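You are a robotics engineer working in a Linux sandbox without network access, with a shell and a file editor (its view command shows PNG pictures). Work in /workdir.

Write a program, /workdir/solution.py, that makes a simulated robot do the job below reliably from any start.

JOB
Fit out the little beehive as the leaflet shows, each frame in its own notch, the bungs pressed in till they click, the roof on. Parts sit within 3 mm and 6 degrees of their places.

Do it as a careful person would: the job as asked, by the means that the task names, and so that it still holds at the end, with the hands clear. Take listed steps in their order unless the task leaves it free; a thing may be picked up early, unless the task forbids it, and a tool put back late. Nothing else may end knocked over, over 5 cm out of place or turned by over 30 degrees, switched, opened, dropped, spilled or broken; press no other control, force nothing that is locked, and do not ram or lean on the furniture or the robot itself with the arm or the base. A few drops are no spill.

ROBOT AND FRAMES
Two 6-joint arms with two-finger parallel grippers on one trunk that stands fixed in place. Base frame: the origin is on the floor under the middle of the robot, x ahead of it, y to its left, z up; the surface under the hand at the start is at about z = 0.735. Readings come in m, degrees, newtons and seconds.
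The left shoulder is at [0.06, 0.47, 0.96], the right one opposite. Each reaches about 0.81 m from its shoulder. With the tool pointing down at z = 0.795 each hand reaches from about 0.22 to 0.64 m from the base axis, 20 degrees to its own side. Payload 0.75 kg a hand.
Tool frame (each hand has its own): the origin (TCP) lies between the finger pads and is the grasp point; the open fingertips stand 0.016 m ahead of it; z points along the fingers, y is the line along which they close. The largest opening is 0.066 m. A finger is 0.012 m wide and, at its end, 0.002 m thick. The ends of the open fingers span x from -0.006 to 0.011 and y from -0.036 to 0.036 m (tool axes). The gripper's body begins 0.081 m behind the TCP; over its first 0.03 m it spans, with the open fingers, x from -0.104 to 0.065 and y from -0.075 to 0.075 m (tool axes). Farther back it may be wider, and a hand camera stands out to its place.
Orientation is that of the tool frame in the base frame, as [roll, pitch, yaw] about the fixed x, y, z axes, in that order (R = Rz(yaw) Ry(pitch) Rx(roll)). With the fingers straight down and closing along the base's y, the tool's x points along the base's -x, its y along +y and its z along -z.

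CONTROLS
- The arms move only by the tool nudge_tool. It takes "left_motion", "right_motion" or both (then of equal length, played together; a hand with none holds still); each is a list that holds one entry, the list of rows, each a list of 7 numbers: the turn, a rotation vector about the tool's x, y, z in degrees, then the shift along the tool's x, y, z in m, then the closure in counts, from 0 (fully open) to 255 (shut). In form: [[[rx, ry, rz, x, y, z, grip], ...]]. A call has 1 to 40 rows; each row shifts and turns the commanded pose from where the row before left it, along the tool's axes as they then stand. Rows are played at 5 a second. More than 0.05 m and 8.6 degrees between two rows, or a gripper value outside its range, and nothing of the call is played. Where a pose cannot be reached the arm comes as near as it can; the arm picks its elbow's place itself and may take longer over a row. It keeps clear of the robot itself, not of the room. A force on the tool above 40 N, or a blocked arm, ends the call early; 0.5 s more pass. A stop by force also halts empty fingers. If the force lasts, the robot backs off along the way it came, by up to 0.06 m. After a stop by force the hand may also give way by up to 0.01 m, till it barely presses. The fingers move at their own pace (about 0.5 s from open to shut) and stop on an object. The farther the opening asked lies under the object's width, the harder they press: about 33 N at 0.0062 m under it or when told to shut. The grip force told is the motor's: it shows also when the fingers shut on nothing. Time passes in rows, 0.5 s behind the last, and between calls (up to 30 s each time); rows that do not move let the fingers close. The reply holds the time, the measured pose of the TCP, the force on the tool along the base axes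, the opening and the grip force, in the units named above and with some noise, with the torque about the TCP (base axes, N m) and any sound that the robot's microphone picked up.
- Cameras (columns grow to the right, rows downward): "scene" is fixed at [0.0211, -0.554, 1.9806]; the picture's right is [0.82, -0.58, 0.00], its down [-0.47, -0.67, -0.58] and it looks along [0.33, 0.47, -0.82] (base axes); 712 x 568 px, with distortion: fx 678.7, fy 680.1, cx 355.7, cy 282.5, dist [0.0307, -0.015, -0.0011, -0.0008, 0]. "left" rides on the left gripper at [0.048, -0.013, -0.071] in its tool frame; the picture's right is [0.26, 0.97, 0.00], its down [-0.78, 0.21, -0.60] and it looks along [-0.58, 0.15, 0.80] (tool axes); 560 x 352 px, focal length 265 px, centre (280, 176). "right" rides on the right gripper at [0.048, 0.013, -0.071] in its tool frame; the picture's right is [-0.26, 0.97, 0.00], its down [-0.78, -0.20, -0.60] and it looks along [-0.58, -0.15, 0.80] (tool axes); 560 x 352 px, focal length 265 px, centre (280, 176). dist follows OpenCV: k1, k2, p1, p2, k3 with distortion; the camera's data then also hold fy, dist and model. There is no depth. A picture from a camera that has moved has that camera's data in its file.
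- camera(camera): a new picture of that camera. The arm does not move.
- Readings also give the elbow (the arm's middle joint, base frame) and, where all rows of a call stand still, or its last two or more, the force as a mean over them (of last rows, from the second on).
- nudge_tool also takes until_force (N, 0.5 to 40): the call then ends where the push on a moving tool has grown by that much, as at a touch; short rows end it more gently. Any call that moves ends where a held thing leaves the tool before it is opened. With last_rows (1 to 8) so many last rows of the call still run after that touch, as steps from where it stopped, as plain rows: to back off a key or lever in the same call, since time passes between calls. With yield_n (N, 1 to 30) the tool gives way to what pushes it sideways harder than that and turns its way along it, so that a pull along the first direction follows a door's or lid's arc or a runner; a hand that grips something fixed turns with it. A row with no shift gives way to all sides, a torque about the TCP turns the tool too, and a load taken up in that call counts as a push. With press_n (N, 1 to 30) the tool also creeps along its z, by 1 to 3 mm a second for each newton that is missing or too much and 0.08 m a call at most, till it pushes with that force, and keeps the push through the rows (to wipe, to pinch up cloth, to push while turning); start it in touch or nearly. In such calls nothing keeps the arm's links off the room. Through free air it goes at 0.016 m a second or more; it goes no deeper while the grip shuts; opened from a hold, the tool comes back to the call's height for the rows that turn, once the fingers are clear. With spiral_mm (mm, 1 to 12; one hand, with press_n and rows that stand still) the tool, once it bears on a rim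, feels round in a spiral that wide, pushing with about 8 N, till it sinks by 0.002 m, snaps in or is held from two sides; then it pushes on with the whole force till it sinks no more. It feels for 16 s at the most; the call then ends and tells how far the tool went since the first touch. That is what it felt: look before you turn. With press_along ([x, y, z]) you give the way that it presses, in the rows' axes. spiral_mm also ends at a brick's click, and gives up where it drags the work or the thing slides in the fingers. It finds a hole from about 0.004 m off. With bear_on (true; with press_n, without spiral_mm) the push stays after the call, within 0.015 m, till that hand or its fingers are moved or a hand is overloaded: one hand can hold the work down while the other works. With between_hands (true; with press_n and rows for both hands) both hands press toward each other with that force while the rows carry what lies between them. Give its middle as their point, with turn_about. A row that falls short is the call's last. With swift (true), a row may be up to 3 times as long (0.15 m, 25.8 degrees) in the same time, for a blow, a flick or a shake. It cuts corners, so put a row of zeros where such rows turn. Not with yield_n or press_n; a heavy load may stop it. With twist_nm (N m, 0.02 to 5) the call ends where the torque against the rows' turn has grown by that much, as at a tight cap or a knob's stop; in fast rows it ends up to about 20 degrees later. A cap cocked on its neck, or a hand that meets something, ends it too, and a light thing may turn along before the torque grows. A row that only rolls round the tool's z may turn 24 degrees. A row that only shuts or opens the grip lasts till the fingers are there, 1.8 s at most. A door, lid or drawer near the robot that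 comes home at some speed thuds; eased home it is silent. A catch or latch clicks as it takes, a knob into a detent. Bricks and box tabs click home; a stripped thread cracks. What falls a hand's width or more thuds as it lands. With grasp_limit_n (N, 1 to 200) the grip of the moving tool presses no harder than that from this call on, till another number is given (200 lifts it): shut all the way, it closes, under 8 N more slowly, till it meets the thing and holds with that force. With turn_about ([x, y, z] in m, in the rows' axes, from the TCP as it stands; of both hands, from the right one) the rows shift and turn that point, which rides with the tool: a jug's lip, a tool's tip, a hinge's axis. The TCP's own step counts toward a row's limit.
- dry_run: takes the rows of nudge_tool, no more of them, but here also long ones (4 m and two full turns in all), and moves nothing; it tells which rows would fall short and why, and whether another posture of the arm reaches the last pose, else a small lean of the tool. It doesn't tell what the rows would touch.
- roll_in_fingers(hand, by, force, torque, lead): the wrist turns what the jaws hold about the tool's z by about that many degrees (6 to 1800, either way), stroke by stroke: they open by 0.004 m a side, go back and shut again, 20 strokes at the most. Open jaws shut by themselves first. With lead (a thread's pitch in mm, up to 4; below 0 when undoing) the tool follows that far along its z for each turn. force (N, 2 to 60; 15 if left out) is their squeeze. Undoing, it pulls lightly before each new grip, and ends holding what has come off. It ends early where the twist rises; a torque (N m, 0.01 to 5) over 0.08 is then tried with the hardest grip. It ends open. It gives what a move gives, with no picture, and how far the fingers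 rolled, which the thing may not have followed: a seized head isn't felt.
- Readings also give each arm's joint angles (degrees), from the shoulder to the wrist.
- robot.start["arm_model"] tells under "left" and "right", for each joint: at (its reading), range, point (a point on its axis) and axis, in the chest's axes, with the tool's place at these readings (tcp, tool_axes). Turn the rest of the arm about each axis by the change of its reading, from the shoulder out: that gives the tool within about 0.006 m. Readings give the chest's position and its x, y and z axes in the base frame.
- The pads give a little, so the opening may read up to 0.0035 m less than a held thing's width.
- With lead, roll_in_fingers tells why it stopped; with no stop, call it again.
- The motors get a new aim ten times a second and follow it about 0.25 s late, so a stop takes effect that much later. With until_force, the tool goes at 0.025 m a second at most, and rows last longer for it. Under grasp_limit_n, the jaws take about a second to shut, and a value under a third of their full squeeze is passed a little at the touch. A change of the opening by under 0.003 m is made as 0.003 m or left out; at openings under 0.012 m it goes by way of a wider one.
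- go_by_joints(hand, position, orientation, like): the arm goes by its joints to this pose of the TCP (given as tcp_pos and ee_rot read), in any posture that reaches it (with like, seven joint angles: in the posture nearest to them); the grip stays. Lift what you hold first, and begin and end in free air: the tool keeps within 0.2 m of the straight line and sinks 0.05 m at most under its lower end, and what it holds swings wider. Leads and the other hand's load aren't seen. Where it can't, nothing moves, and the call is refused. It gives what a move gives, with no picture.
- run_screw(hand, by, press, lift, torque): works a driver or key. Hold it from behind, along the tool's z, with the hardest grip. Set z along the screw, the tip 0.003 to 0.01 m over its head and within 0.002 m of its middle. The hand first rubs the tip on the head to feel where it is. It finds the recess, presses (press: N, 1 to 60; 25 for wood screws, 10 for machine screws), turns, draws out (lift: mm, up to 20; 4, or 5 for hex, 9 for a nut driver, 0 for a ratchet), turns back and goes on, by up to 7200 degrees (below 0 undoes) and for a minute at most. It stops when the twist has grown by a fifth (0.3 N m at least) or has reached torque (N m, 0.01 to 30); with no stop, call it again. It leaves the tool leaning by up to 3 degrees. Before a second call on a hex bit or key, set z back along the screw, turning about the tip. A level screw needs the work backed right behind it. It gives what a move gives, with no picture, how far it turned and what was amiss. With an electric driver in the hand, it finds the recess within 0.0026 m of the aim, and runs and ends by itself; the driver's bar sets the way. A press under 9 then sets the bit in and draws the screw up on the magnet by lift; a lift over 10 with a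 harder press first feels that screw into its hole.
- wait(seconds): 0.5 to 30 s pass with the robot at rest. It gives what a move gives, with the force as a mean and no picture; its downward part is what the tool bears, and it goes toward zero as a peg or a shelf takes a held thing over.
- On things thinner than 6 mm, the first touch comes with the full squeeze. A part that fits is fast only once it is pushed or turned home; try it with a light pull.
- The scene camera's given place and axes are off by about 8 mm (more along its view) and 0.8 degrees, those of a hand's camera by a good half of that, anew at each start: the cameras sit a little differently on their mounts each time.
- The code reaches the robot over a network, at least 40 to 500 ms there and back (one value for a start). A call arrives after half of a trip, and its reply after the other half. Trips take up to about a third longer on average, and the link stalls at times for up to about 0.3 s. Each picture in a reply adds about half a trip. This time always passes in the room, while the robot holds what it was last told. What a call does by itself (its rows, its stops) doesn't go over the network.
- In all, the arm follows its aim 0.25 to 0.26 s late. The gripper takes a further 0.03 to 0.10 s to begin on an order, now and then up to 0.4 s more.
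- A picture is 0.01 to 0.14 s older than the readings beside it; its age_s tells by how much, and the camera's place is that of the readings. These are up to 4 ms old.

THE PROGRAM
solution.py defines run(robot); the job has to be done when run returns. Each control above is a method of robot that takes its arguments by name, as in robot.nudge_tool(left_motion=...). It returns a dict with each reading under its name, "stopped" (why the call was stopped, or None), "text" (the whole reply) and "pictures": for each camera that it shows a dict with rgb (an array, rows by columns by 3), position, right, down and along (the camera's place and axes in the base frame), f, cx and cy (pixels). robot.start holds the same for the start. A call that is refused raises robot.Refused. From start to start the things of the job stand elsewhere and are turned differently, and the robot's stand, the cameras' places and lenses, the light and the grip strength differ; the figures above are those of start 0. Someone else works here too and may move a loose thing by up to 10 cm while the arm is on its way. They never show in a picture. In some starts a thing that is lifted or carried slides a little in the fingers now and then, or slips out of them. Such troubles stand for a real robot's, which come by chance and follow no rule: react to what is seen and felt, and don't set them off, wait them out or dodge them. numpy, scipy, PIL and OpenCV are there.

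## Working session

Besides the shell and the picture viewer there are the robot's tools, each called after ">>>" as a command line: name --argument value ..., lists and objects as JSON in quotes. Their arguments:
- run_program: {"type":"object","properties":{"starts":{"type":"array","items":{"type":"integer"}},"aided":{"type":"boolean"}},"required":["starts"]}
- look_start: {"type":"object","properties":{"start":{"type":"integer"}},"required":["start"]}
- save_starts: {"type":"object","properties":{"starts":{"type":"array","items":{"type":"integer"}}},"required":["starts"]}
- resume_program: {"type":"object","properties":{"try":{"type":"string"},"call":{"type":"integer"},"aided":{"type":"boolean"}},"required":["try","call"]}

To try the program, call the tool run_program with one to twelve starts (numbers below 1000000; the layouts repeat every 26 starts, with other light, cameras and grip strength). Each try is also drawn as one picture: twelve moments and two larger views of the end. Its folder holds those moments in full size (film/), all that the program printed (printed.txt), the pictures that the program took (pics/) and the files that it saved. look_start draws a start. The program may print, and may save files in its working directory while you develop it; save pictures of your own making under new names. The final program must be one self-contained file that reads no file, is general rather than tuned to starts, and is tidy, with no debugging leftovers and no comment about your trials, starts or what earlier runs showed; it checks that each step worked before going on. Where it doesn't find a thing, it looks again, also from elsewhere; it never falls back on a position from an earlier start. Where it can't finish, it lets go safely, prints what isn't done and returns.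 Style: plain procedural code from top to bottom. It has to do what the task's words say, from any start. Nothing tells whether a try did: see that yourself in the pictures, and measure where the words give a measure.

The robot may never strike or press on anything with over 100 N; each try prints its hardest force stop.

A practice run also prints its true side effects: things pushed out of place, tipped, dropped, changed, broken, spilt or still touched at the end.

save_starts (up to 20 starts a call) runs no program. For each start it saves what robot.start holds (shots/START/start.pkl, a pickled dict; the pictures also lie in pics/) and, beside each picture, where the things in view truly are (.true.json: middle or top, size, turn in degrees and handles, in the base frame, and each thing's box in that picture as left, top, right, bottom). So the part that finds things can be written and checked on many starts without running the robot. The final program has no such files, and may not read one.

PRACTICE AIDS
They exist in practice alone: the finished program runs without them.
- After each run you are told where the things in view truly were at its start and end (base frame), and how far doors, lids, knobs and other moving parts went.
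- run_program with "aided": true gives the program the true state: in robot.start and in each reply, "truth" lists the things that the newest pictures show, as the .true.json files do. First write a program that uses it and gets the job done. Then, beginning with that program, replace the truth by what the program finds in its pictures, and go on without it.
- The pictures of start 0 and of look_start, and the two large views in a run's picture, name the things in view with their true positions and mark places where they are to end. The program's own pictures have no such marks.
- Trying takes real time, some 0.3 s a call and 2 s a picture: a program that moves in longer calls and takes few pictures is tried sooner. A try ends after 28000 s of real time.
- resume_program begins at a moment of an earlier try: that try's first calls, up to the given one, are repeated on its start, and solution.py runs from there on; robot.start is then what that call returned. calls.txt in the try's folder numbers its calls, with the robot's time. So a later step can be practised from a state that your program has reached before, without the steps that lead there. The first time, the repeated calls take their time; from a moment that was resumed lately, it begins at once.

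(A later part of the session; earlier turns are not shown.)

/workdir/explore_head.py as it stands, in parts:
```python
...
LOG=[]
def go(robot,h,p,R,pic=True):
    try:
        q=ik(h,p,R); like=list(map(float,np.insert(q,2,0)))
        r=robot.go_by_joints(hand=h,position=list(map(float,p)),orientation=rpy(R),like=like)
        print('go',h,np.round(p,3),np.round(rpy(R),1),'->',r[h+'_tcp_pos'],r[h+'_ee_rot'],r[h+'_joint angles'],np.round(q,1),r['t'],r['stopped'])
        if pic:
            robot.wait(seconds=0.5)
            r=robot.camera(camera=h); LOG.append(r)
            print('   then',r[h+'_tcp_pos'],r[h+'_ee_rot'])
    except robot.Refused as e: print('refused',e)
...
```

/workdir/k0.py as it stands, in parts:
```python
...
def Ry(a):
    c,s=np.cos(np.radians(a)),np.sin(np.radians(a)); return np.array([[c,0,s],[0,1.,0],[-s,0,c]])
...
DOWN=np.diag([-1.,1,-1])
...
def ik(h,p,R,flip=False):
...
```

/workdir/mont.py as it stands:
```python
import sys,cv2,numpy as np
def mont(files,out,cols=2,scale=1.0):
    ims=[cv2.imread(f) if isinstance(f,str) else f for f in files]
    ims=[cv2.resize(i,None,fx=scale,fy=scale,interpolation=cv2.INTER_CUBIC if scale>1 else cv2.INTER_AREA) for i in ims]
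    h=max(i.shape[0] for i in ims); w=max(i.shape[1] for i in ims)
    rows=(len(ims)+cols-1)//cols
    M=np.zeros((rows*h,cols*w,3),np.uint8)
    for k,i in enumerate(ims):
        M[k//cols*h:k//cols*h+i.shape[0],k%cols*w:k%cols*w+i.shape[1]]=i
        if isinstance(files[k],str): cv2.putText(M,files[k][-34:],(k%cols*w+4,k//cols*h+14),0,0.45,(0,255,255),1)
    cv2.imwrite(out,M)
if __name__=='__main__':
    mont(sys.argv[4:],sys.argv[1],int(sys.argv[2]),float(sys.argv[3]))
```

>>> run_program --starts '[18]' --aided true

```text
start 18: the program crashed; ended at 6 s after 4 calls; force stops 0; side effects: none; picture: runs/005_start18/film.png
truly, at the start (base frame, m): mating hive box middle [0.526, 0.015, 0.802], turned -90.0 degrees; honey frame middle [0.633, 0.358, 0.785], turned -90.0 degrees; foundation frame middle [0.633, 0.202, 0.785], turned -90.0 degrees; brood frame middle [0.633, 0.41, 0.785], turned -90.0 degrees; foundation frame middle [0.633, 0.254, 0.785], turned -90.0 degrees; honey frame middle [0.633, 0.306, 0.785], turned -90.0 degrees; queen excluder middle [0.455, -0.17, 0.787], turned -90.0 degrees; frame feeder middle [0.407, -0.236, 0.786], turned -73.0 degrees; landing board middle [0.391, -0.389, 0.754], turned 137.0 degrees; entrance block middle [0.485, -0.354, 0.766], turned -168.0 degrees; crown board middle [0.425, 0.34, 0.759], turned -60.0 degrees; hive roof middle [0.675, -0.358, 0.773], turned 178.0 degrees; feed hole bung middle [0.485, -0.3, 0.755], turned -90.0 degrees; feed hole bung middle [0.425, -0.3, 0.755], turned -90.0 degrees
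truly, at the end (base frame, m): mating hive box middle [0.526, 0.015, 0.802], turned -90.0 degrees; honey frame middle [0.633, 0.358, 0.785], turned -90.0 degrees; foundation frame middle [0.633, 0.202, 0.785], turned -90.0 degrees; brood frame middle [0.633, 0.41, 0.785], turned -90.0 degrees; foundation frame middle [0.633, 0.254, 0.785], turned -90.0 degrees; honey frame middle [0.633, 0.306, 0.785], turned -90.0 degrees; queen excluder middle [0.455, -0.17, 0.787], turned -90.0 degrees; frame feeder middle [0.407, -0.236, 0.786], turned -73.0 degrees; landing board middle [0.391, -0.389, 0.754], turned 137.0 degrees; entrance block middle [0.485, -0.354, 0.766], turned -168.0 degrees; crown board middle [0.425, 0.34, 0.759], turned -60.0 degrees; hive roof middle [0.675, -0.358, 0.773], turned 178.0 degrees; feed hole bung middle [0.485, -0.3, 0.755], turned -90.0 degrees; feed hole bung middle [0.425, -0.3, 0.755], turned -90.0 degrees; beehive leaflet middle [0.821, 0.018, 0.868], turned -90.0 degrees; hive parts board middle [0.545, 0.015, 0.745], turned -90.0 degrees
go left [0.45 0.25 1.05] [180.   0. 180.] -> [0.4496, 0.2518, 1.0448] [179.7, -0.6, -179.9] [29.2, 18.0, 0.0, 68.6, 0.1, 94.1, 29.2] [29.4 17.8 68.  -0.  94.3 29.4] 2.1 None
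go left [0.742 0.188 1.014] [-125.4    6.  -126.6] -> [0.7409, 0.1864, 1.0097] [-126.0, 6.2, -126.8] [19.9, 56.1, 0.0, 24.6, 14.0, 46.5, 65.3] [19.7 56.1 24.2 14.2 46.5 65.4] 4.0 None
Traceback (most recent call last):
  File "solution.py", line 73, in run
    look(robot,h,[x,hy+s*y,z],[tx,hy+s*ty,tz])
    ~~~~^^^^^^^^^^^^^^^^^^^^^^^^^^^^^^^^^^^^^^
  File "solution.py", line 64, in look
    go(robot,h,b[1],b[2])
    ~~^^^^^^^^^^^^^^^^^^^
  File "solution.py", line 59, in go
    print('   then',r[h+'_tcp_pos'],r[h+'_ee_rot'])
                    ~^^^^^^^^^^^^^^
KeyError: 'left_tcp_pos'
```

```bash
cd /workdir; python3 - <<'E'
for f in ('explore_head.py','solution.py'):
    s=open(f).read()
    s=s.replace("""            robot.wait(seconds=0.5)
            r=robot.camera(camera=h); LOG.append(r)
""","""            r=robot.wait(seconds=0.5)
            c=robot.camera(camera=h); r.update(c); LOG.append(r)
""")
    open(f,'w').write(s)
E
```

```text
(no output)
```

>>> run_program --starts '[18]' --aided true

```text
start 18: the program ran to its end; ended at 51 s after 46 calls; force stops 0; side effects: none; picture: runs/006_start18/film.png
truly, at the start (base frame, m): mating hive box middle [0.526, 0.015, 0.802], turned -90.0 degrees; honey frame middle [0.633, 0.358, 0.785], turned -90.0 degrees; foundation frame middle [0.633, 0.202, 0.785], turned -90.0 degrees; brood frame middle [0.633, 0.41, 0.785], turned -90.0 degrees; foundation frame middle [0.633, 0.254, 0.785], turned -90.0 degrees; honey frame middle [0.633, 0.306, 0.785], turned -90.0 degrees; queen excluder middle [0.455, -0.17, 0.787], turned -90.0 degrees; frame feeder middle [0.407, -0.236, 0.786], turned -73.0 degrees; landing board middle [0.391, -0.389, 0.754], turned 137.0 degrees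; entrance block middle [0.485, -0.354, 0.766], turned -168.0 degrees; crown board middle [0.425, 0.34, 0.759], turned -60.0 degrees; hive roof middle [0.675, -0.358, 0.773], turned 178.0 degrees; feed hole bung middle [0.485, -0.3, 0.755], turned -90.0 degrees; feed hole bung middle [0.425, -0.3, 0.755], turned -90.0 degrees
truly, at the end (base frame, m): mating hive box middle [0.526, 0.015, 0.802], turned -90.0 degrees; honey frame middle [0.633, 0.358, 0.785], turned -90.0 degrees; foundation frame middle [0.633, 0.202, 0.785], turned -90.0 degrees; brood frame middle [0.633, 0.41, 0.785], turned -90.0 degrees; foundation frame middle [0.633, 0.254, 0.785], turned -90.0 degrees; honey frame middle [0.633, 0.306, 0.785], turned -90.0 degrees; queen excluder middle [0.455, -0.17, 0.787], turned -90.0 degrees; frame feeder middle [0.407, -0.236, 0.786], turned -73.0 degrees; landing board middle [0.391, -0.389, 0.754], turned 137.0 degrees; entrance block middle [0.485, -0.354, 0.766], turned -168.0 degrees; crown board middle [0.425, 0.34, 0.759], turned -60.0 degrees; hive roof middle [0.675, -0.358, 0.773], turned 178.0 degrees; feed hole bung middle [0.485, -0.3, 0.755], turned -90.0 degrees; feed hole bung middle [0.425, -0.3, 0.755], turned -90.0 degrees
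e
   then [0.6741, -0.0744, 0.88] [143.5, -24.4, 102.3]
go right [ 0.626 -0.038  1.009] [138.8  20.6 148.8] -> [0.6279, -0.0377, 0.9687] [141.8, 19.0, 149.6] [37.3, 56.5, 0.0, 25.6, -0.1, 55.9, 61.1] [37.5 53.3 25.5 -0.5 56.  61. ] 46.7 None
   then [0.6279, -0.038, 0.9686] [141.9, 19.1, 149.7]
go right [ 0.35 -0.35  1.05] [180.   0. 180.] -> [0.3535, -0.3475, 1.0407] [-179.4, -1.3, 179.8] [22.7, -6.7, 0.0, 101.4, -0.1, 86.8, 22.8] [ 22.5  -8.6 101.7   0.   87.   22.5] 50.7 None
{'name': 'beehive leaflet', 'centre': [0.821, 0.018, 0.868], 'size': [0.42, 0.193, 0.265], 'yaw': -90.0, 'tilt': 0, 'foot_top_z': [0.735, 1.0]}
{'name': 'beehive leaflet', 'centre': [0.821, 0.018, 0.868], 'size': [0.42, 0.193, 0.265], 'yaw': -90.0, 'tilt': 0, 'foot_top_z': [0.735, 1.0]}
{'name': 'beehive leaflet', 'centre': [0.821, 0.018, 0.868], 'size': [0.42, 0.193, 0.265], 'yaw': -90.0, 'tilt': 0, 'foot_top_z': [0.735, 1.0]}
{'name': 'beehive leaflet', 'centre': [0.821, 0.018, 0.868], 'size': [0.42, 0.193, 0.265], 'yaw': -90.0, 'tilt': 0, 'foot_top_z': [0.735, 1.0]}
{'name': 'beehive leaflet', 'centre': [0.821, 0.018, 0.868], 'size': [0.42, 0.193, 0.265], 'yaw': -90.0, 'tilt': 0, 'foot_top_z': [0.735, 1.0]}
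{'name': 'beehive leaflet', 'centre': [0.821, 0.018, 0.868], 'size': [0.42, 0.193, 0.265], 'yaw': -90.0, 'tilt': 0, 'foot_top_z': [0.735, 1.0]}
{'name': 'beehive leaflet', 'centre': [0.821, 0.018, 0.868], 'size': [0.42, 0.193, 0.265], 'yaw': -90.0, 'tilt': 0, 'foot_top_z': [0.735, 1.0]}
{'name': 'beehive leaflet', 'centre': [0.821, 0.018, 0.868], 'size': [0.42, 0.193, 0.265], 'yaw': -90.0, 'tilt': 0, 'foot_top_z': [0.735, 1.0]}
{'name': 'beehive leaflet', 'centre': [0.821, 0.018, 0.868], 'size': [0.42, 0.193, 0.265], 'yaw': -90.0, 'tilt': 0, 'foot_top_z': [0.735, 1.0]}
{'name': 'beehive leaflet', 'centre': [0.821, 0.018, 0.868], 'size': [0.42, 0.193, 0.265], 'yaw': -90.0, 'tilt': 0, 'foot_top_z': [0.735, 1.0]}
{'name': 'beehive leaflet', 'centre': [0.821, 0.018, 0.868], 'size': [0.42, 0.193, 0.265], 'yaw': -90.0, 'tilt': 0, 'foot_top_z': [0.735, 1.0]}
{'name': 'beehive leaflet', 'centre': [0.821, 0.018, 0.868], 'size': [0.42, 0.193, 0.265], 'yaw': -90.0, 'tilt': 0, 'foot_top_z': [0.735, 1.0]}
{'name': 'beehive leaflet', 'centre': [0.821, 0.018, 0.868], 'size': [0.42, 0.193, 0.265], 'yaw': -90.0, 'tilt': 0, 'foot_top_z': [0.735, 1.0]}
{'name': 'beehive leaflet', 'centre': [0.821, 0.018, 0.868], 'size': [0.42, 0.193, 0.265], 'yaw': -90.0, 'tilt': 0, 'foot_top_z': [0.735, 1.0]}
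```

```bash
cd /workdir; grep -v leaflet runs/006_start18/printed.txt; python3 - <<'E'
import glob,cv2
from mont import mont
for h in ('left','right'):
    fs=sorted(glob.glob(f'runs/006_start18/pics/*{h}.png'))[1:]
    mont([cv2.imread(f)[::-1,::-1] for f in fs],f'v/{h}.png',2,1.7)
E
```

```text
go left [0.45 0.25 1.05] [180.   0. 180.] -> [0.4492, 0.2517, 1.0444] [179.7, -0.5, 179.9] [29.3, 17.8, 0.0, 68.9, 0.0, 93.8, 29.2] [29.4 17.8 68.  -0.  94.3 29.4] 2.1 None
go left [0.742 0.188 1.014] [-125.4    6.  -126.6] -> [0.7404, 0.1868, 1.0026] [-126.8, 5.9, -127.2] [19.8, 56.6, 0.0, 24.5, 14.4, 47.1, 64.9] [19.7 56.1 24.2 14.2 46.5 65.4] 4.0 None
   then [0.741, 0.1862, 1.0051] [-126.4, 5.9, -127.1]
go left [0.723 0.187 0.942] [-135.     1.6 -129.6] -> [0.7236, 0.1858, 0.9379] [-135.0, 1.7, -129.4] [19.7, 58.2, 0.0, 29.6, 16.6, 49.9, 63.7] [19.5 58.  29.2 16.9 50.6 63.5] 6.7 None
   then [0.7217, 0.1862, 0.9333] [-135.9, 1.4, -129.7]
go left [0.687 0.188 0.898] [-147.2   -6.2 -129.9] -> [0.6876, 0.1892, 0.8898] [-147.6, -5.9, -129.9] [19.7, 60.9, 0.0, 28.4, 17.5, 62.5, 67.2] [19.6 60.3 28.  17.8 63.1 67.5] 9.5 None
   then [0.6863, 0.1893, 0.8893] [-148.1, -6.1, -129.8]
go left [0.736 0.102 1.004] [-116.3  -18.5 -112.8] -> [0.7355, 0.1038, 0.9748] [-119.2, -18.3, -111.9] [27.5, 61.8, 0.0, 24.8, 7.5, 31.3, 102.3] [ 27.6  60.3  23.7   7.2  31.1 102.6] 12.7 None
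   then [0.7358, 0.1039, 0.9751] [-119.1, -18.3, -111.8]
go left [0.717 0.102 0.935] [-127.7  -16.7 -115. ] -> [0.7162, 0.1011, 0.9291] [-127.9, -16.4, -114.7] [27.2, 62.4, 0.0, 27.6, 13.3, 37.3, 93.9] [27.  62.  27.3 14.  37.9 93.4] 15.4 None
   then [0.7158, 0.1011, 0.9278] [-128.1, -16.5, -114.7]
go left [0.681 0.105 0.894] [-142.8  -17.3 -115.7] -> [0.6798, 0.105, 0.8849] [-143.3, -17.2, -115.4] [27.0, 65.2, 0.0, 23.7, 15.9, 54.0, 92.2] [26.9 65.5 21.5 15.9 55.5 92.4] 18.3 None
   then [0.6799, 0.1077, 0.8825] [-144.0, -17.2, -115.3]
go left [0.628 0.065 1.011] [-145.5   25.7 -157.5] -> [0.6295, 0.0659, 0.972] [-148.3, 23.4, -158.1] [35.3, 53.1, 0.0, 30.2, 0.1, 58.0, 50.4] [35.6 49.9 30.  -0.3 58.  50.1] 21.4 None
   then [0.6292, 0.0659, 0.9723] [-148.6, 23.9, -158.4]
go left [0.35 0.35 1.05] [180.   0. 180.] -> [0.3538, 0.3475, 1.0414] [179.3, -1.3, -179.9] [22.7, -6.6, 0.0, 101.2, -0.1, 86.9, 22.8] [ 22.5  -8.6 101.7  -0.   87.   22.5] 25.4 None
go right [ 0.45 -0.25  1.05] [180.   0. 180.] -> [0.4461, -0.2505, 1.0452] [-179.4, -1.0, -179.8] [29.6, 17.9, 0.0, 68.7, 0.0, 94.6, 29.4] [29.4 17.8 68.   0.  94.3 29.4] 26.6 None
go right [ 0.74  -0.158  1.01 ] [121.9  -1.3 120.6] -> [0.7369, -0.1573, 0.997] [123.6, -1.2, 121.0] [22.8, 56.2, 0.0, 28.0, 11.7, 40.3, 77.4] [22.7 56.1 26.6 11.6 40.  77.9] 28.6 None
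   then [0.7388, -0.1566, 0.9982] [123.1, -1.3, 120.9]
go right [ 0.722 -0.157  0.941] [133.3  -1.4 126.1] -> [0.7215, -0.156, 0.9353] [133.6, -1.5, 125.8] [22.5, 61.5, 0.0, 24.4, 14.1, 49.5, 72.5] [22.3 61.3 23.6 14.3 50.3 72.2] 31.3 None
   then [0.7213, -0.156, 0.9348] [133.6, -1.6, 125.9]
go right [ 0.685 -0.159  0.897] [146.1  -8.4 125.7] -> [0.6841, -0.1589, 0.8891] [146.7, -8.3, 125.9] [22.4, 63.4, 0.0, 24.0, 16.2, 62.1, 75.2] [22.4 63.2 23.1 16.2 62.6 75.8] 34.1 None
   then [0.6832, -0.1591, 0.8878] [147.0, -8.5, 125.9]
go right [ 0.73  -0.067  0.997] [114.8 -38.9  99. ] -> [0.7311, -0.0689, 0.983] [116.5, -38.5, 97.9] [32.7, 64.4, 0.0, 22.4, -16.9, 24.8, 149.6] [ 32.9  63.7  21.9 -17.5  24.7 150.2] 37.6 None
   then [0.7312, -0.0689, 0.9833] [116.5, -38.5, 97.9]
go right [ 0.712 -0.07   0.931] [126.7 -27.2 104.8] -> [0.7099, -0.0697, 0.915] [127.9, -26.6, 104.3] [31.1, 64.7, 0.0, 27.2, 4.0, 31.5, 117.6] [ 30.9  64.   26.    4.2  32.2 117.7] 40.6 None
   then [0.7094, -0.0696, 0.9136] [128.1, -26.7, 104.3]
go right [ 0.676 -0.074  0.891] [142.6 -24.9 102.9] -> [0.6744, -0.0742, 0.88] [143.4, -24.4, 102.3] [30.8, 64.7, 0.0, 26.8, 10.1, 46.3, 112.4] [ 30.7  63.9  26.6  10.5  46.6 112.2] 43.5 None
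   then [0.6741, -0.0744, 0.88] [143.5, -24.4, 102.3]
go right [ 0.626 -0.038  1.009] [138.8  20.6 148.8] -> [0.6279, -0.0377, 0.9687] [141.8, 19.0, 149.6] [37.3, 56.5, 0.0, 25.6, -0.1, 55.9, 61.1] [37.5 53.3 25.5 -0.5 56.  61. ] 46.7 None
   then [0.6279, -0.038, 0.9686] [141.9, 19.1, 149.7]
go right [ 0.35 -0.35  1.05] [180.   0. 180.] -> [0.3535, -0.3475, 1.0407] [-179.4, -1.3, 179.8] [22.7, -6.7, 0.0, 101.4, -0.1, 86.8, 22.8] [ 22.5  -8.6 101.7   0.   87.   22.5] 50.7 None
```

View /workdir/v/left.png

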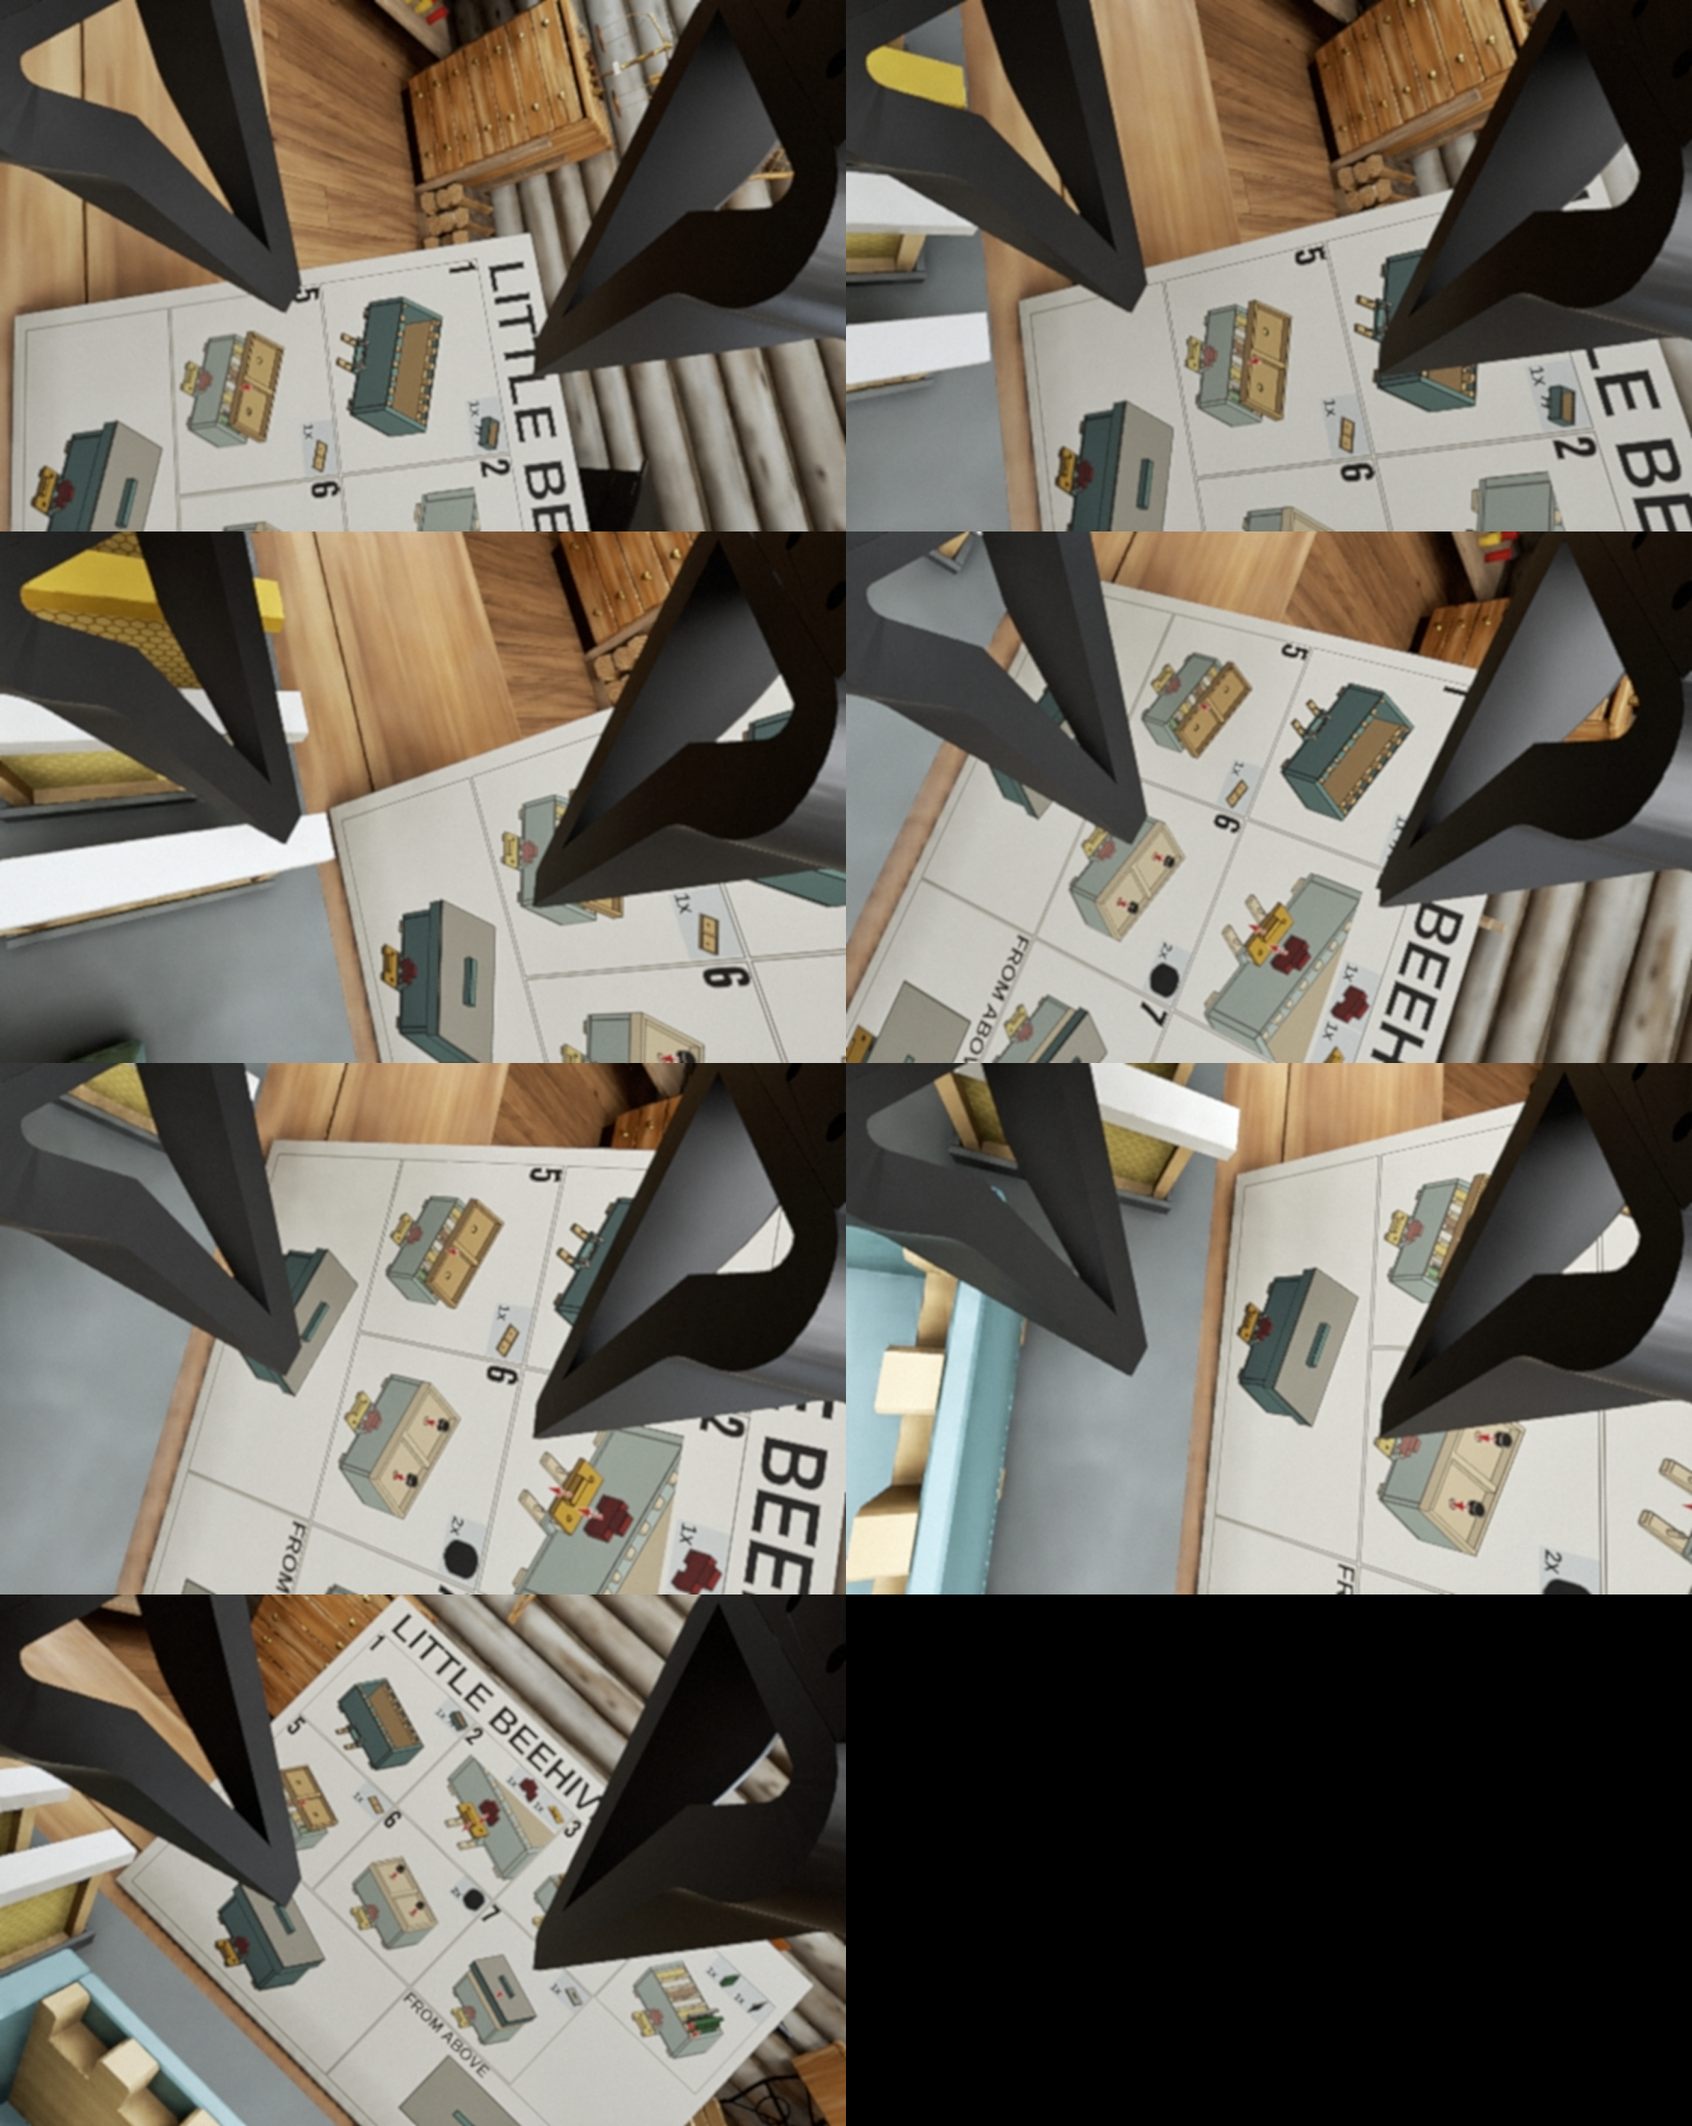

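View /workdir/v/right.png

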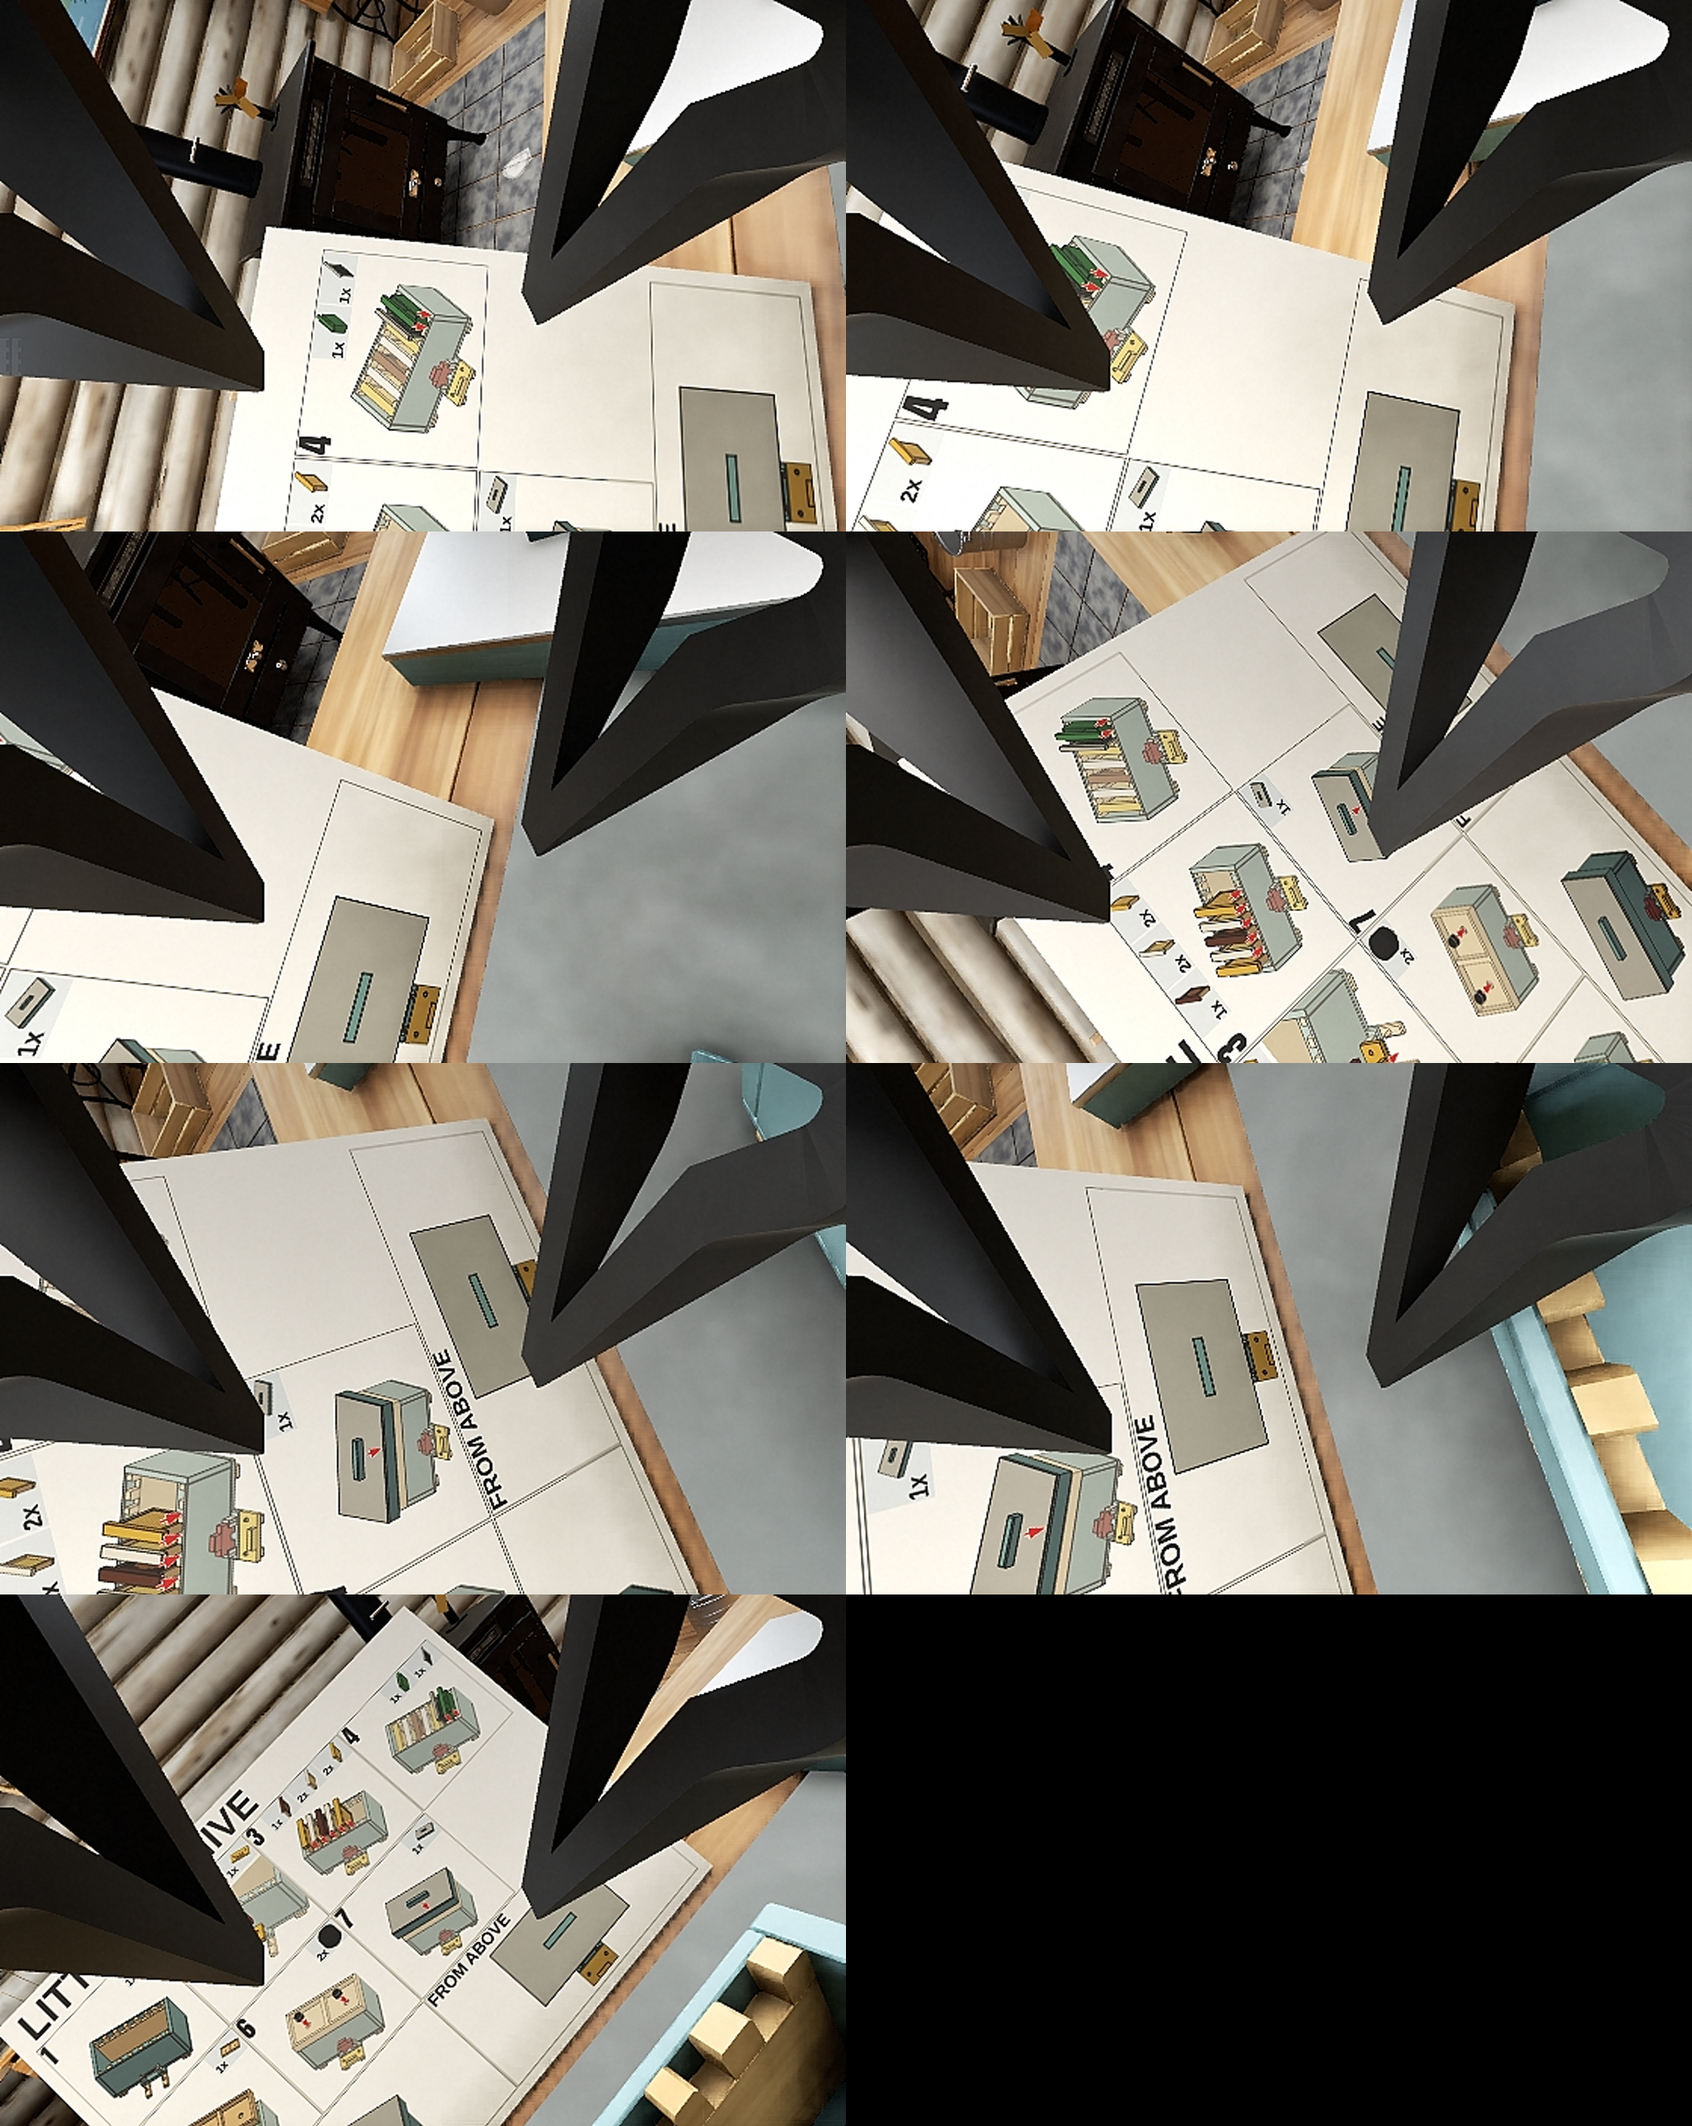

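```bash
cd /workdir; python3 - <<'E'
import glob,cv2,numpy as np
from mont import mont
L=sorted(glob.glob(f'runs/006_start18/pics/*left.png'))[1:]; R=sorted(glob.glob(f'runs/006_start18/pics/*right.png'))[1:]
def crop(f,c,ang,half,out=560):
    im=cv2.imread(f)[::-1,::-1]
    M=cv2.getRotationMatrix2D(c,ang,out/2/half); M[:,2]+=out/2-np.array(c)
    return cv2.warpAffine(im,M,(out,out),flags=cv2.INTER_CUBIC)
k=560/858
mont([crop(L[3],((1300-858)*k,(975-539)*k),110,75),crop(L[4],(600*k,(1530-1078)*k),110,70),crop(R[3],((1250-858)*k,(930-539)*k),-125,70),crop(R[0],(400*k,350*k),-85,70),crop(L[2],(440*k,(990-539)*k),85,60),crop(R[5],((1240-858)*k,(1390-1078)*k),-100,70)],'v/a.png',3,1)
E
```

```text
(no output)
```

View /workdir/v/a.png

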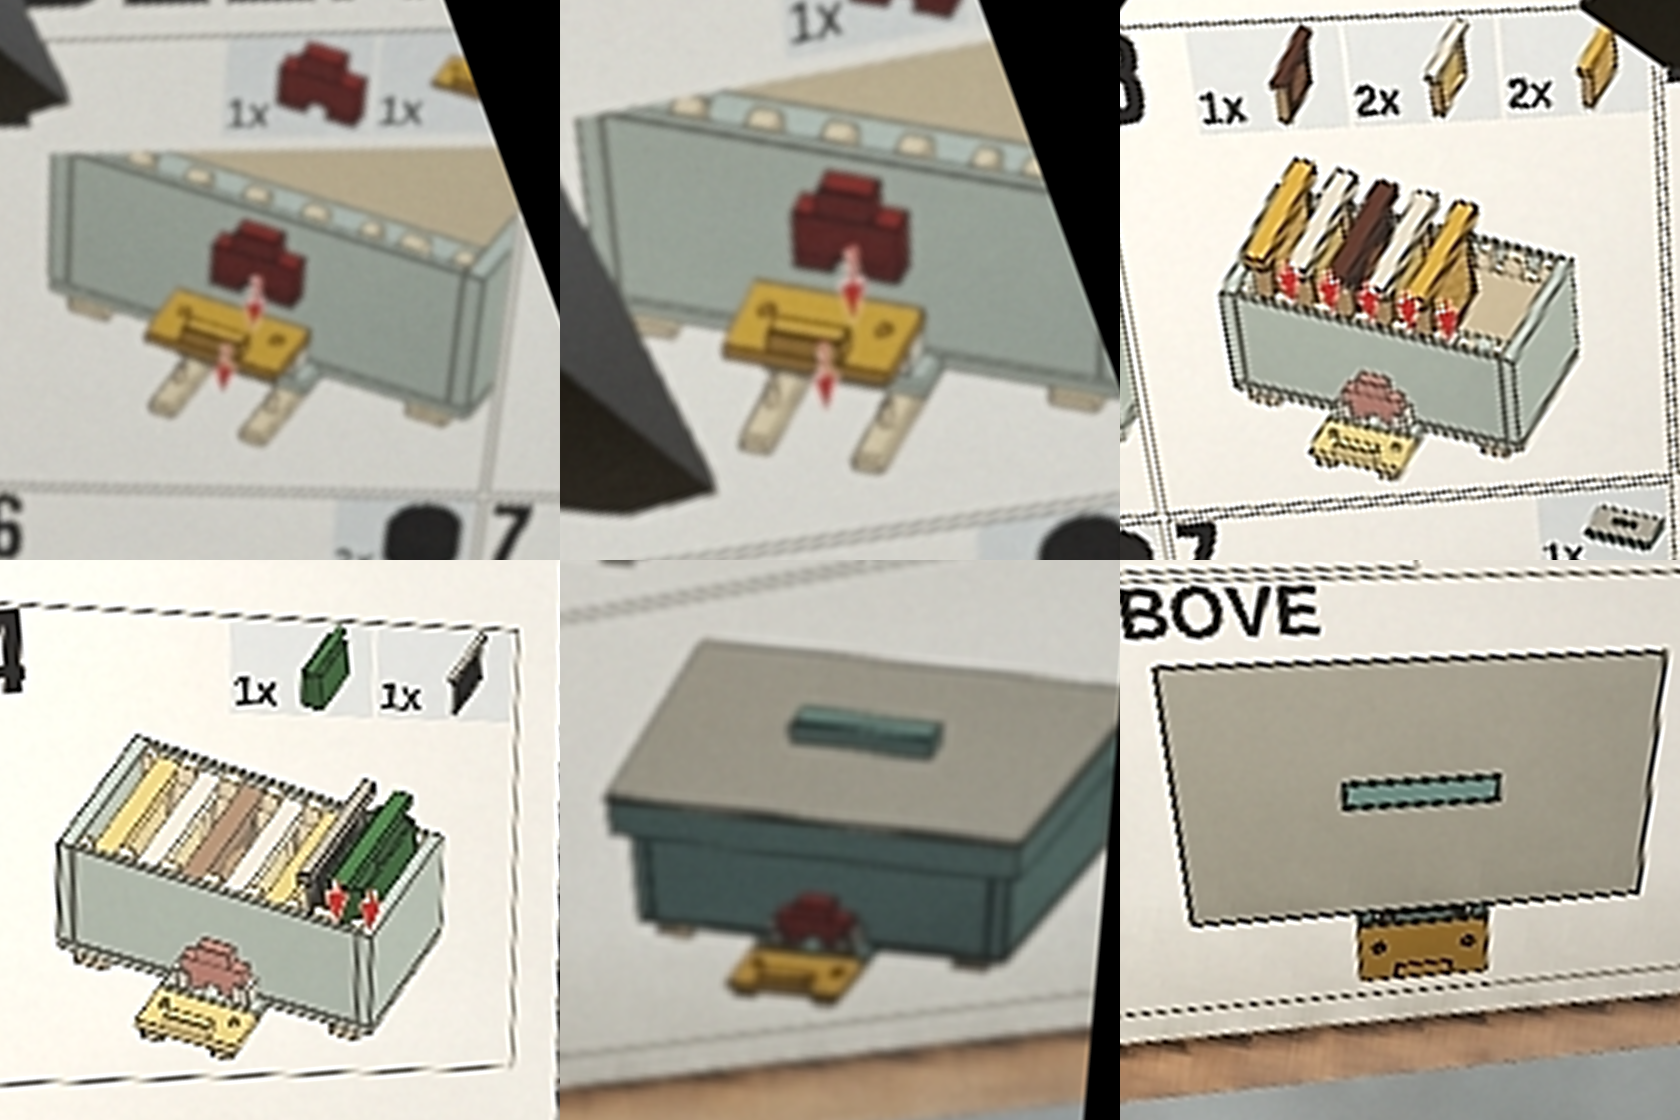

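```bash
cd /workdir; cat k0.py explore_head.py > solution.py; cat >> solution.py <<'E'
def run(robot):
    h='left'
    R=Ry(-35)@DOWN; p=np.array([0.53,0.10,0.97])
    go(robot,h,p,R,False)
    def step(d,n=1,rot=(0,0,0),**k):
        nonlocal p
        d=np.array(d,float); p=p+d
        row=[*rot,*(R.T@d/n).tolist(),0]
        r=robot.nudge_tool(left_motion=[[row]*n],**k)
        q=ik(h,p,R); qr=np.delete(r[h+'_joint angles'],2)
        print(d*1000,'err',((r[h+'_tcp_pos']-p)*1000).round(1),'dq',(qr-q).round(1),'F',r[h+'_wrist_force'],r['t'],r['stopped'] or '')
        return r
    for i in range(3): step([0,0,0])
    r=robot.wait(seconds=3); print(r['text'])
    for ax in range(3):
        for s in (1,1,1,1,-1,-1,-1,-1):
            d=np.zeros(3); d[2-ax]=s*0.003; step(d)
    step([0,0,0.05],5); step([0,0,-0.05],5); step([0,0,0.05],1); step([0,0,-0.05],1)
    step([0,0.1,0],5); step([0,-0.1,0],5); step([-0.1,0,0],5); step([0.1,0,0],5)
    print(robot.dry_run(left_motion=[[[0,0,0,0,0,0.3,0]]])['text'])
E
```

```text
(no output)
```

>>> run_program --starts '[18]'

```text
start 18: the program ran to its end; ended at 45 s after 38 calls; force stops 0; side effects: none; picture: runs/007_start18/film.png
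truly, at the start (base frame, m): mating hive box middle [0.526, 0.015, 0.802], turned -90.0 degrees; honey frame middle [0.633, 0.358, 0.785], turned -90.0 degrees; foundation frame middle [0.633, 0.202, 0.785], turned -90.0 degrees; brood frame middle [0.633, 0.41, 0.785], turned -90.0 degrees; foundation frame middle [0.633, 0.254, 0.785], turned -90.0 degrees; honey frame middle [0.633, 0.306, 0.785], turned -90.0 degrees; queen excluder middle [0.455, -0.17, 0.787], turned -90.0 degrees; frame feeder middle [0.407, -0.236, 0.786], turned -73.0 degrees; landing board middle [0.391, -0.389, 0.754], turned 137.0 degrees; entrance block middle [0.485, -0.354, 0.766], turned -168.0 degrees; crown board middle [0.425, 0.34, 0.759], turned -60.0 degrees; hive roof middle [0.675, -0.358, 0.773], turned 178.0 degrees; feed hole bung middle [0.485, -0.3, 0.755], turned -90.0 degrees; feed hole bung middle [0.425, -0.3, 0.755], turned -90.0 degrees
truly, at the end (base frame, m): mating hive box middle [0.526, 0.015, 0.802], turned -90.0 degrees; honey frame middle [0.633, 0.358, 0.785], turned -90.0 degrees; foundation frame middle [0.633, 0.202, 0.785], turned -90.0 degrees; brood frame middle [0.633, 0.41, 0.785], turned -90.0 degrees; foundation frame middle [0.633, 0.254, 0.785], turned -90.0 degrees; honey frame middle [0.633, 0.306, 0.785], turned -90.0 degrees; queen excluder middle [0.455, -0.17, 0.787], turned -90.0 degrees; frame feeder middle [0.407, -0.236, 0.786], turned -73.0 degrees; landing board middle [0.391, -0.389, 0.754], turned 137.0 degrees; entrance block middle [0.485, -0.354, 0.766], turned -168.0 degrees; crown board middle [0.425, 0.34, 0.759], turned -60.0 degrees; hive roof middle [0.675, -0.358, 0.773], turned 178.0 degrees; feed hole bung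 middle [0.485, -0.3, 0.755], turned -90.0 degrees; feed hole bung middle [0.425, -0.3, 0.755], turned -90.0 degrees; hive parts board middle [0.545, 0.015, 0.745], turned -90.0 degrees; beehive leaflet middle [0.821, 0.018, 0.868], turned -90.0 degrees
. 0.] err [-1.  -0.7 -8.4] dq [-0.   1.1 -0.6  0.7  0.7 -0.5] F [3.5, -3.8, 4.1] 17.8 
[0. 3. 0.] err [ -1.1  -0.9 -13.2] dq [ 0.   1.5 -0.6  0.7  0.7 -0.4] F [4.6, -5.2, 2.1] 18.8 
[0. 3. 0.] err [ -1.3  -0.5 -18.8] dq [ 0.1  2.  -0.5  0.6  0.6 -0.4] F [7.2, -7.0, 1.2] 19.7 
[0. 3. 0.] err [ -1.2  -0.9 -22.8] dq [-0.   2.5 -0.7  0.6  0.7 -0.2] F [7.5, -9.9, 2.1] 20.7 
[ 0. -3.  0.] err [ -1.1   2.2 -22.9] dq [-0.2  2.   0.1  0.6  0.3 -0.4] F [-0.6, 0.1, -2.0] 21.6 
[ 0. -3.  0.] err [ -1.3   2.6 -19.6] dq [-0.2  1.5  0.5  0.6  0.2 -0.3] F [-4.8, 6.9, -3.7] 22.6 
[ 0. -3.  0.] err [ -1.6   3.3 -16.2] dq [-0.2  1.   0.7  0.6 -0.  -0.3] F [-6.6, 7.7, -2.7] 23.5 
[ 0. -3.  0.] err [ -1.5   3.3 -11.3] dq [-0.2  0.6  0.7  0.5  0.1 -0.3] F [-8.0, 9.7, -3.1] 24.5 
[3. 0. 0.] err [-2.5  1.1 -8.5] dq [-0.   0.5  0.5  0.4  0.2  0.1] F [-9.7, 9.9, -2.5] 25.5 
[3. 0. 0.] err [-4.   0.6 -8.2] dq [0.2 0.3 0.9 0.3 0.2 0.2] F [-10.1, 10.1, -2.4] 26.4 
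[3. 0. 0.] err [-3.2  0.7 -9.2] dq [0.1 0.5 0.6 0.3 0.2 0.1] F [-9.8, 9.3, -1.6] 27.4 
[3. 0. 0.] err [-3.6  0.2 -8.2] dq [ 0.2  0.5  0.4  0.4  0.3 -0. ] F [-10.4, 10.1, -2.6] 28.4 
[-3.  0.  0.] err [-1.2  0.8 -9.6] dq [-0.   1.  -0.2  0.6  0.6 -0.3] F [3.4, -3.9, 3.3] 29.4 
[-3.  0.  0.] err [ -0.5   2.  -14.1] dq [-0.2  1.5 -0.3  0.6  0.7 -0.3] F [7.0, -5.1, 2.9] 30.3 
[-3.  0.  0.] err [ -0.6   2.  -19.5] dq [-0.2  1.9 -0.2  0.6  0.6 -0.2] F [8.3, -7.3, 2.3] 31.3 
[-3.  0.  0.] err [ -0.2   1.7 -23. ] dq [-0.1  2.3 -0.4  0.5  0.7 -0.3] F [9.0, -9.3, 1.3] 32.2 
[ 0.  0. 50.] err [  0.6   0.7 -34.8] dq [-0.1  3.   0.4  0.2  0.3  0.1] F [0.7, 0.4, -4.9] 34.0 
[  0.   0. -50.] err [ -0.9   1.3 -21.1] dq [-0.1  2.  -0.1  0.6  0.6 -0.3] F [6.9, -7.9, 0.2] 35.8 
[ 0.  0. 50.] err [ -0.8   2.2 -34.7] dq [-0.1  2.2  2.   0.  -0.8  0.3] F [0.0, -0.5, -4.6] 36.7 
[  0.   0. -50.] err [ -1.4   1.8 -14.8] dq [-0.1  1.2  0.3  0.4  0.2 -0.2] F [5.7, -6.5, 2.6] 37.6 
[  0. 100.   0.] err [ -0.7  -1.9 -24. ] dq [ 0.3  2.8 -0.4  0.1  0.5  0.3] F [9.1, -7.5, -0.7] 39.4 
[   0. -100.    0.] err [-1.4  3.8 -9.5] dq [-0.2  0.2  1.3  0.2 -0.4 -0.2] F [-9.1, 10.3, -2.2] 41.2 
[-100.    0.    0.] err [  0.6   1.7 -21.9] dq [-0.3  2.4 -0.1  0.4  0.1 -0.2] F [6.3, -10.0, -1.1] 42.9 
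[100.   0.   0.] err [-5.   1.4 -7.3] dq [ 0.3 -0.2  1.5 -0.1 -0.2  0.4] F [-8.4, 10.0, -1.2] 44.7 
left hand would fall short: row 1 (row 1: joint 2 at its end (1 is at the shoulder); short by 0.098 m and 0.0 degrees; no clear posture reaches the last pose from here)
```

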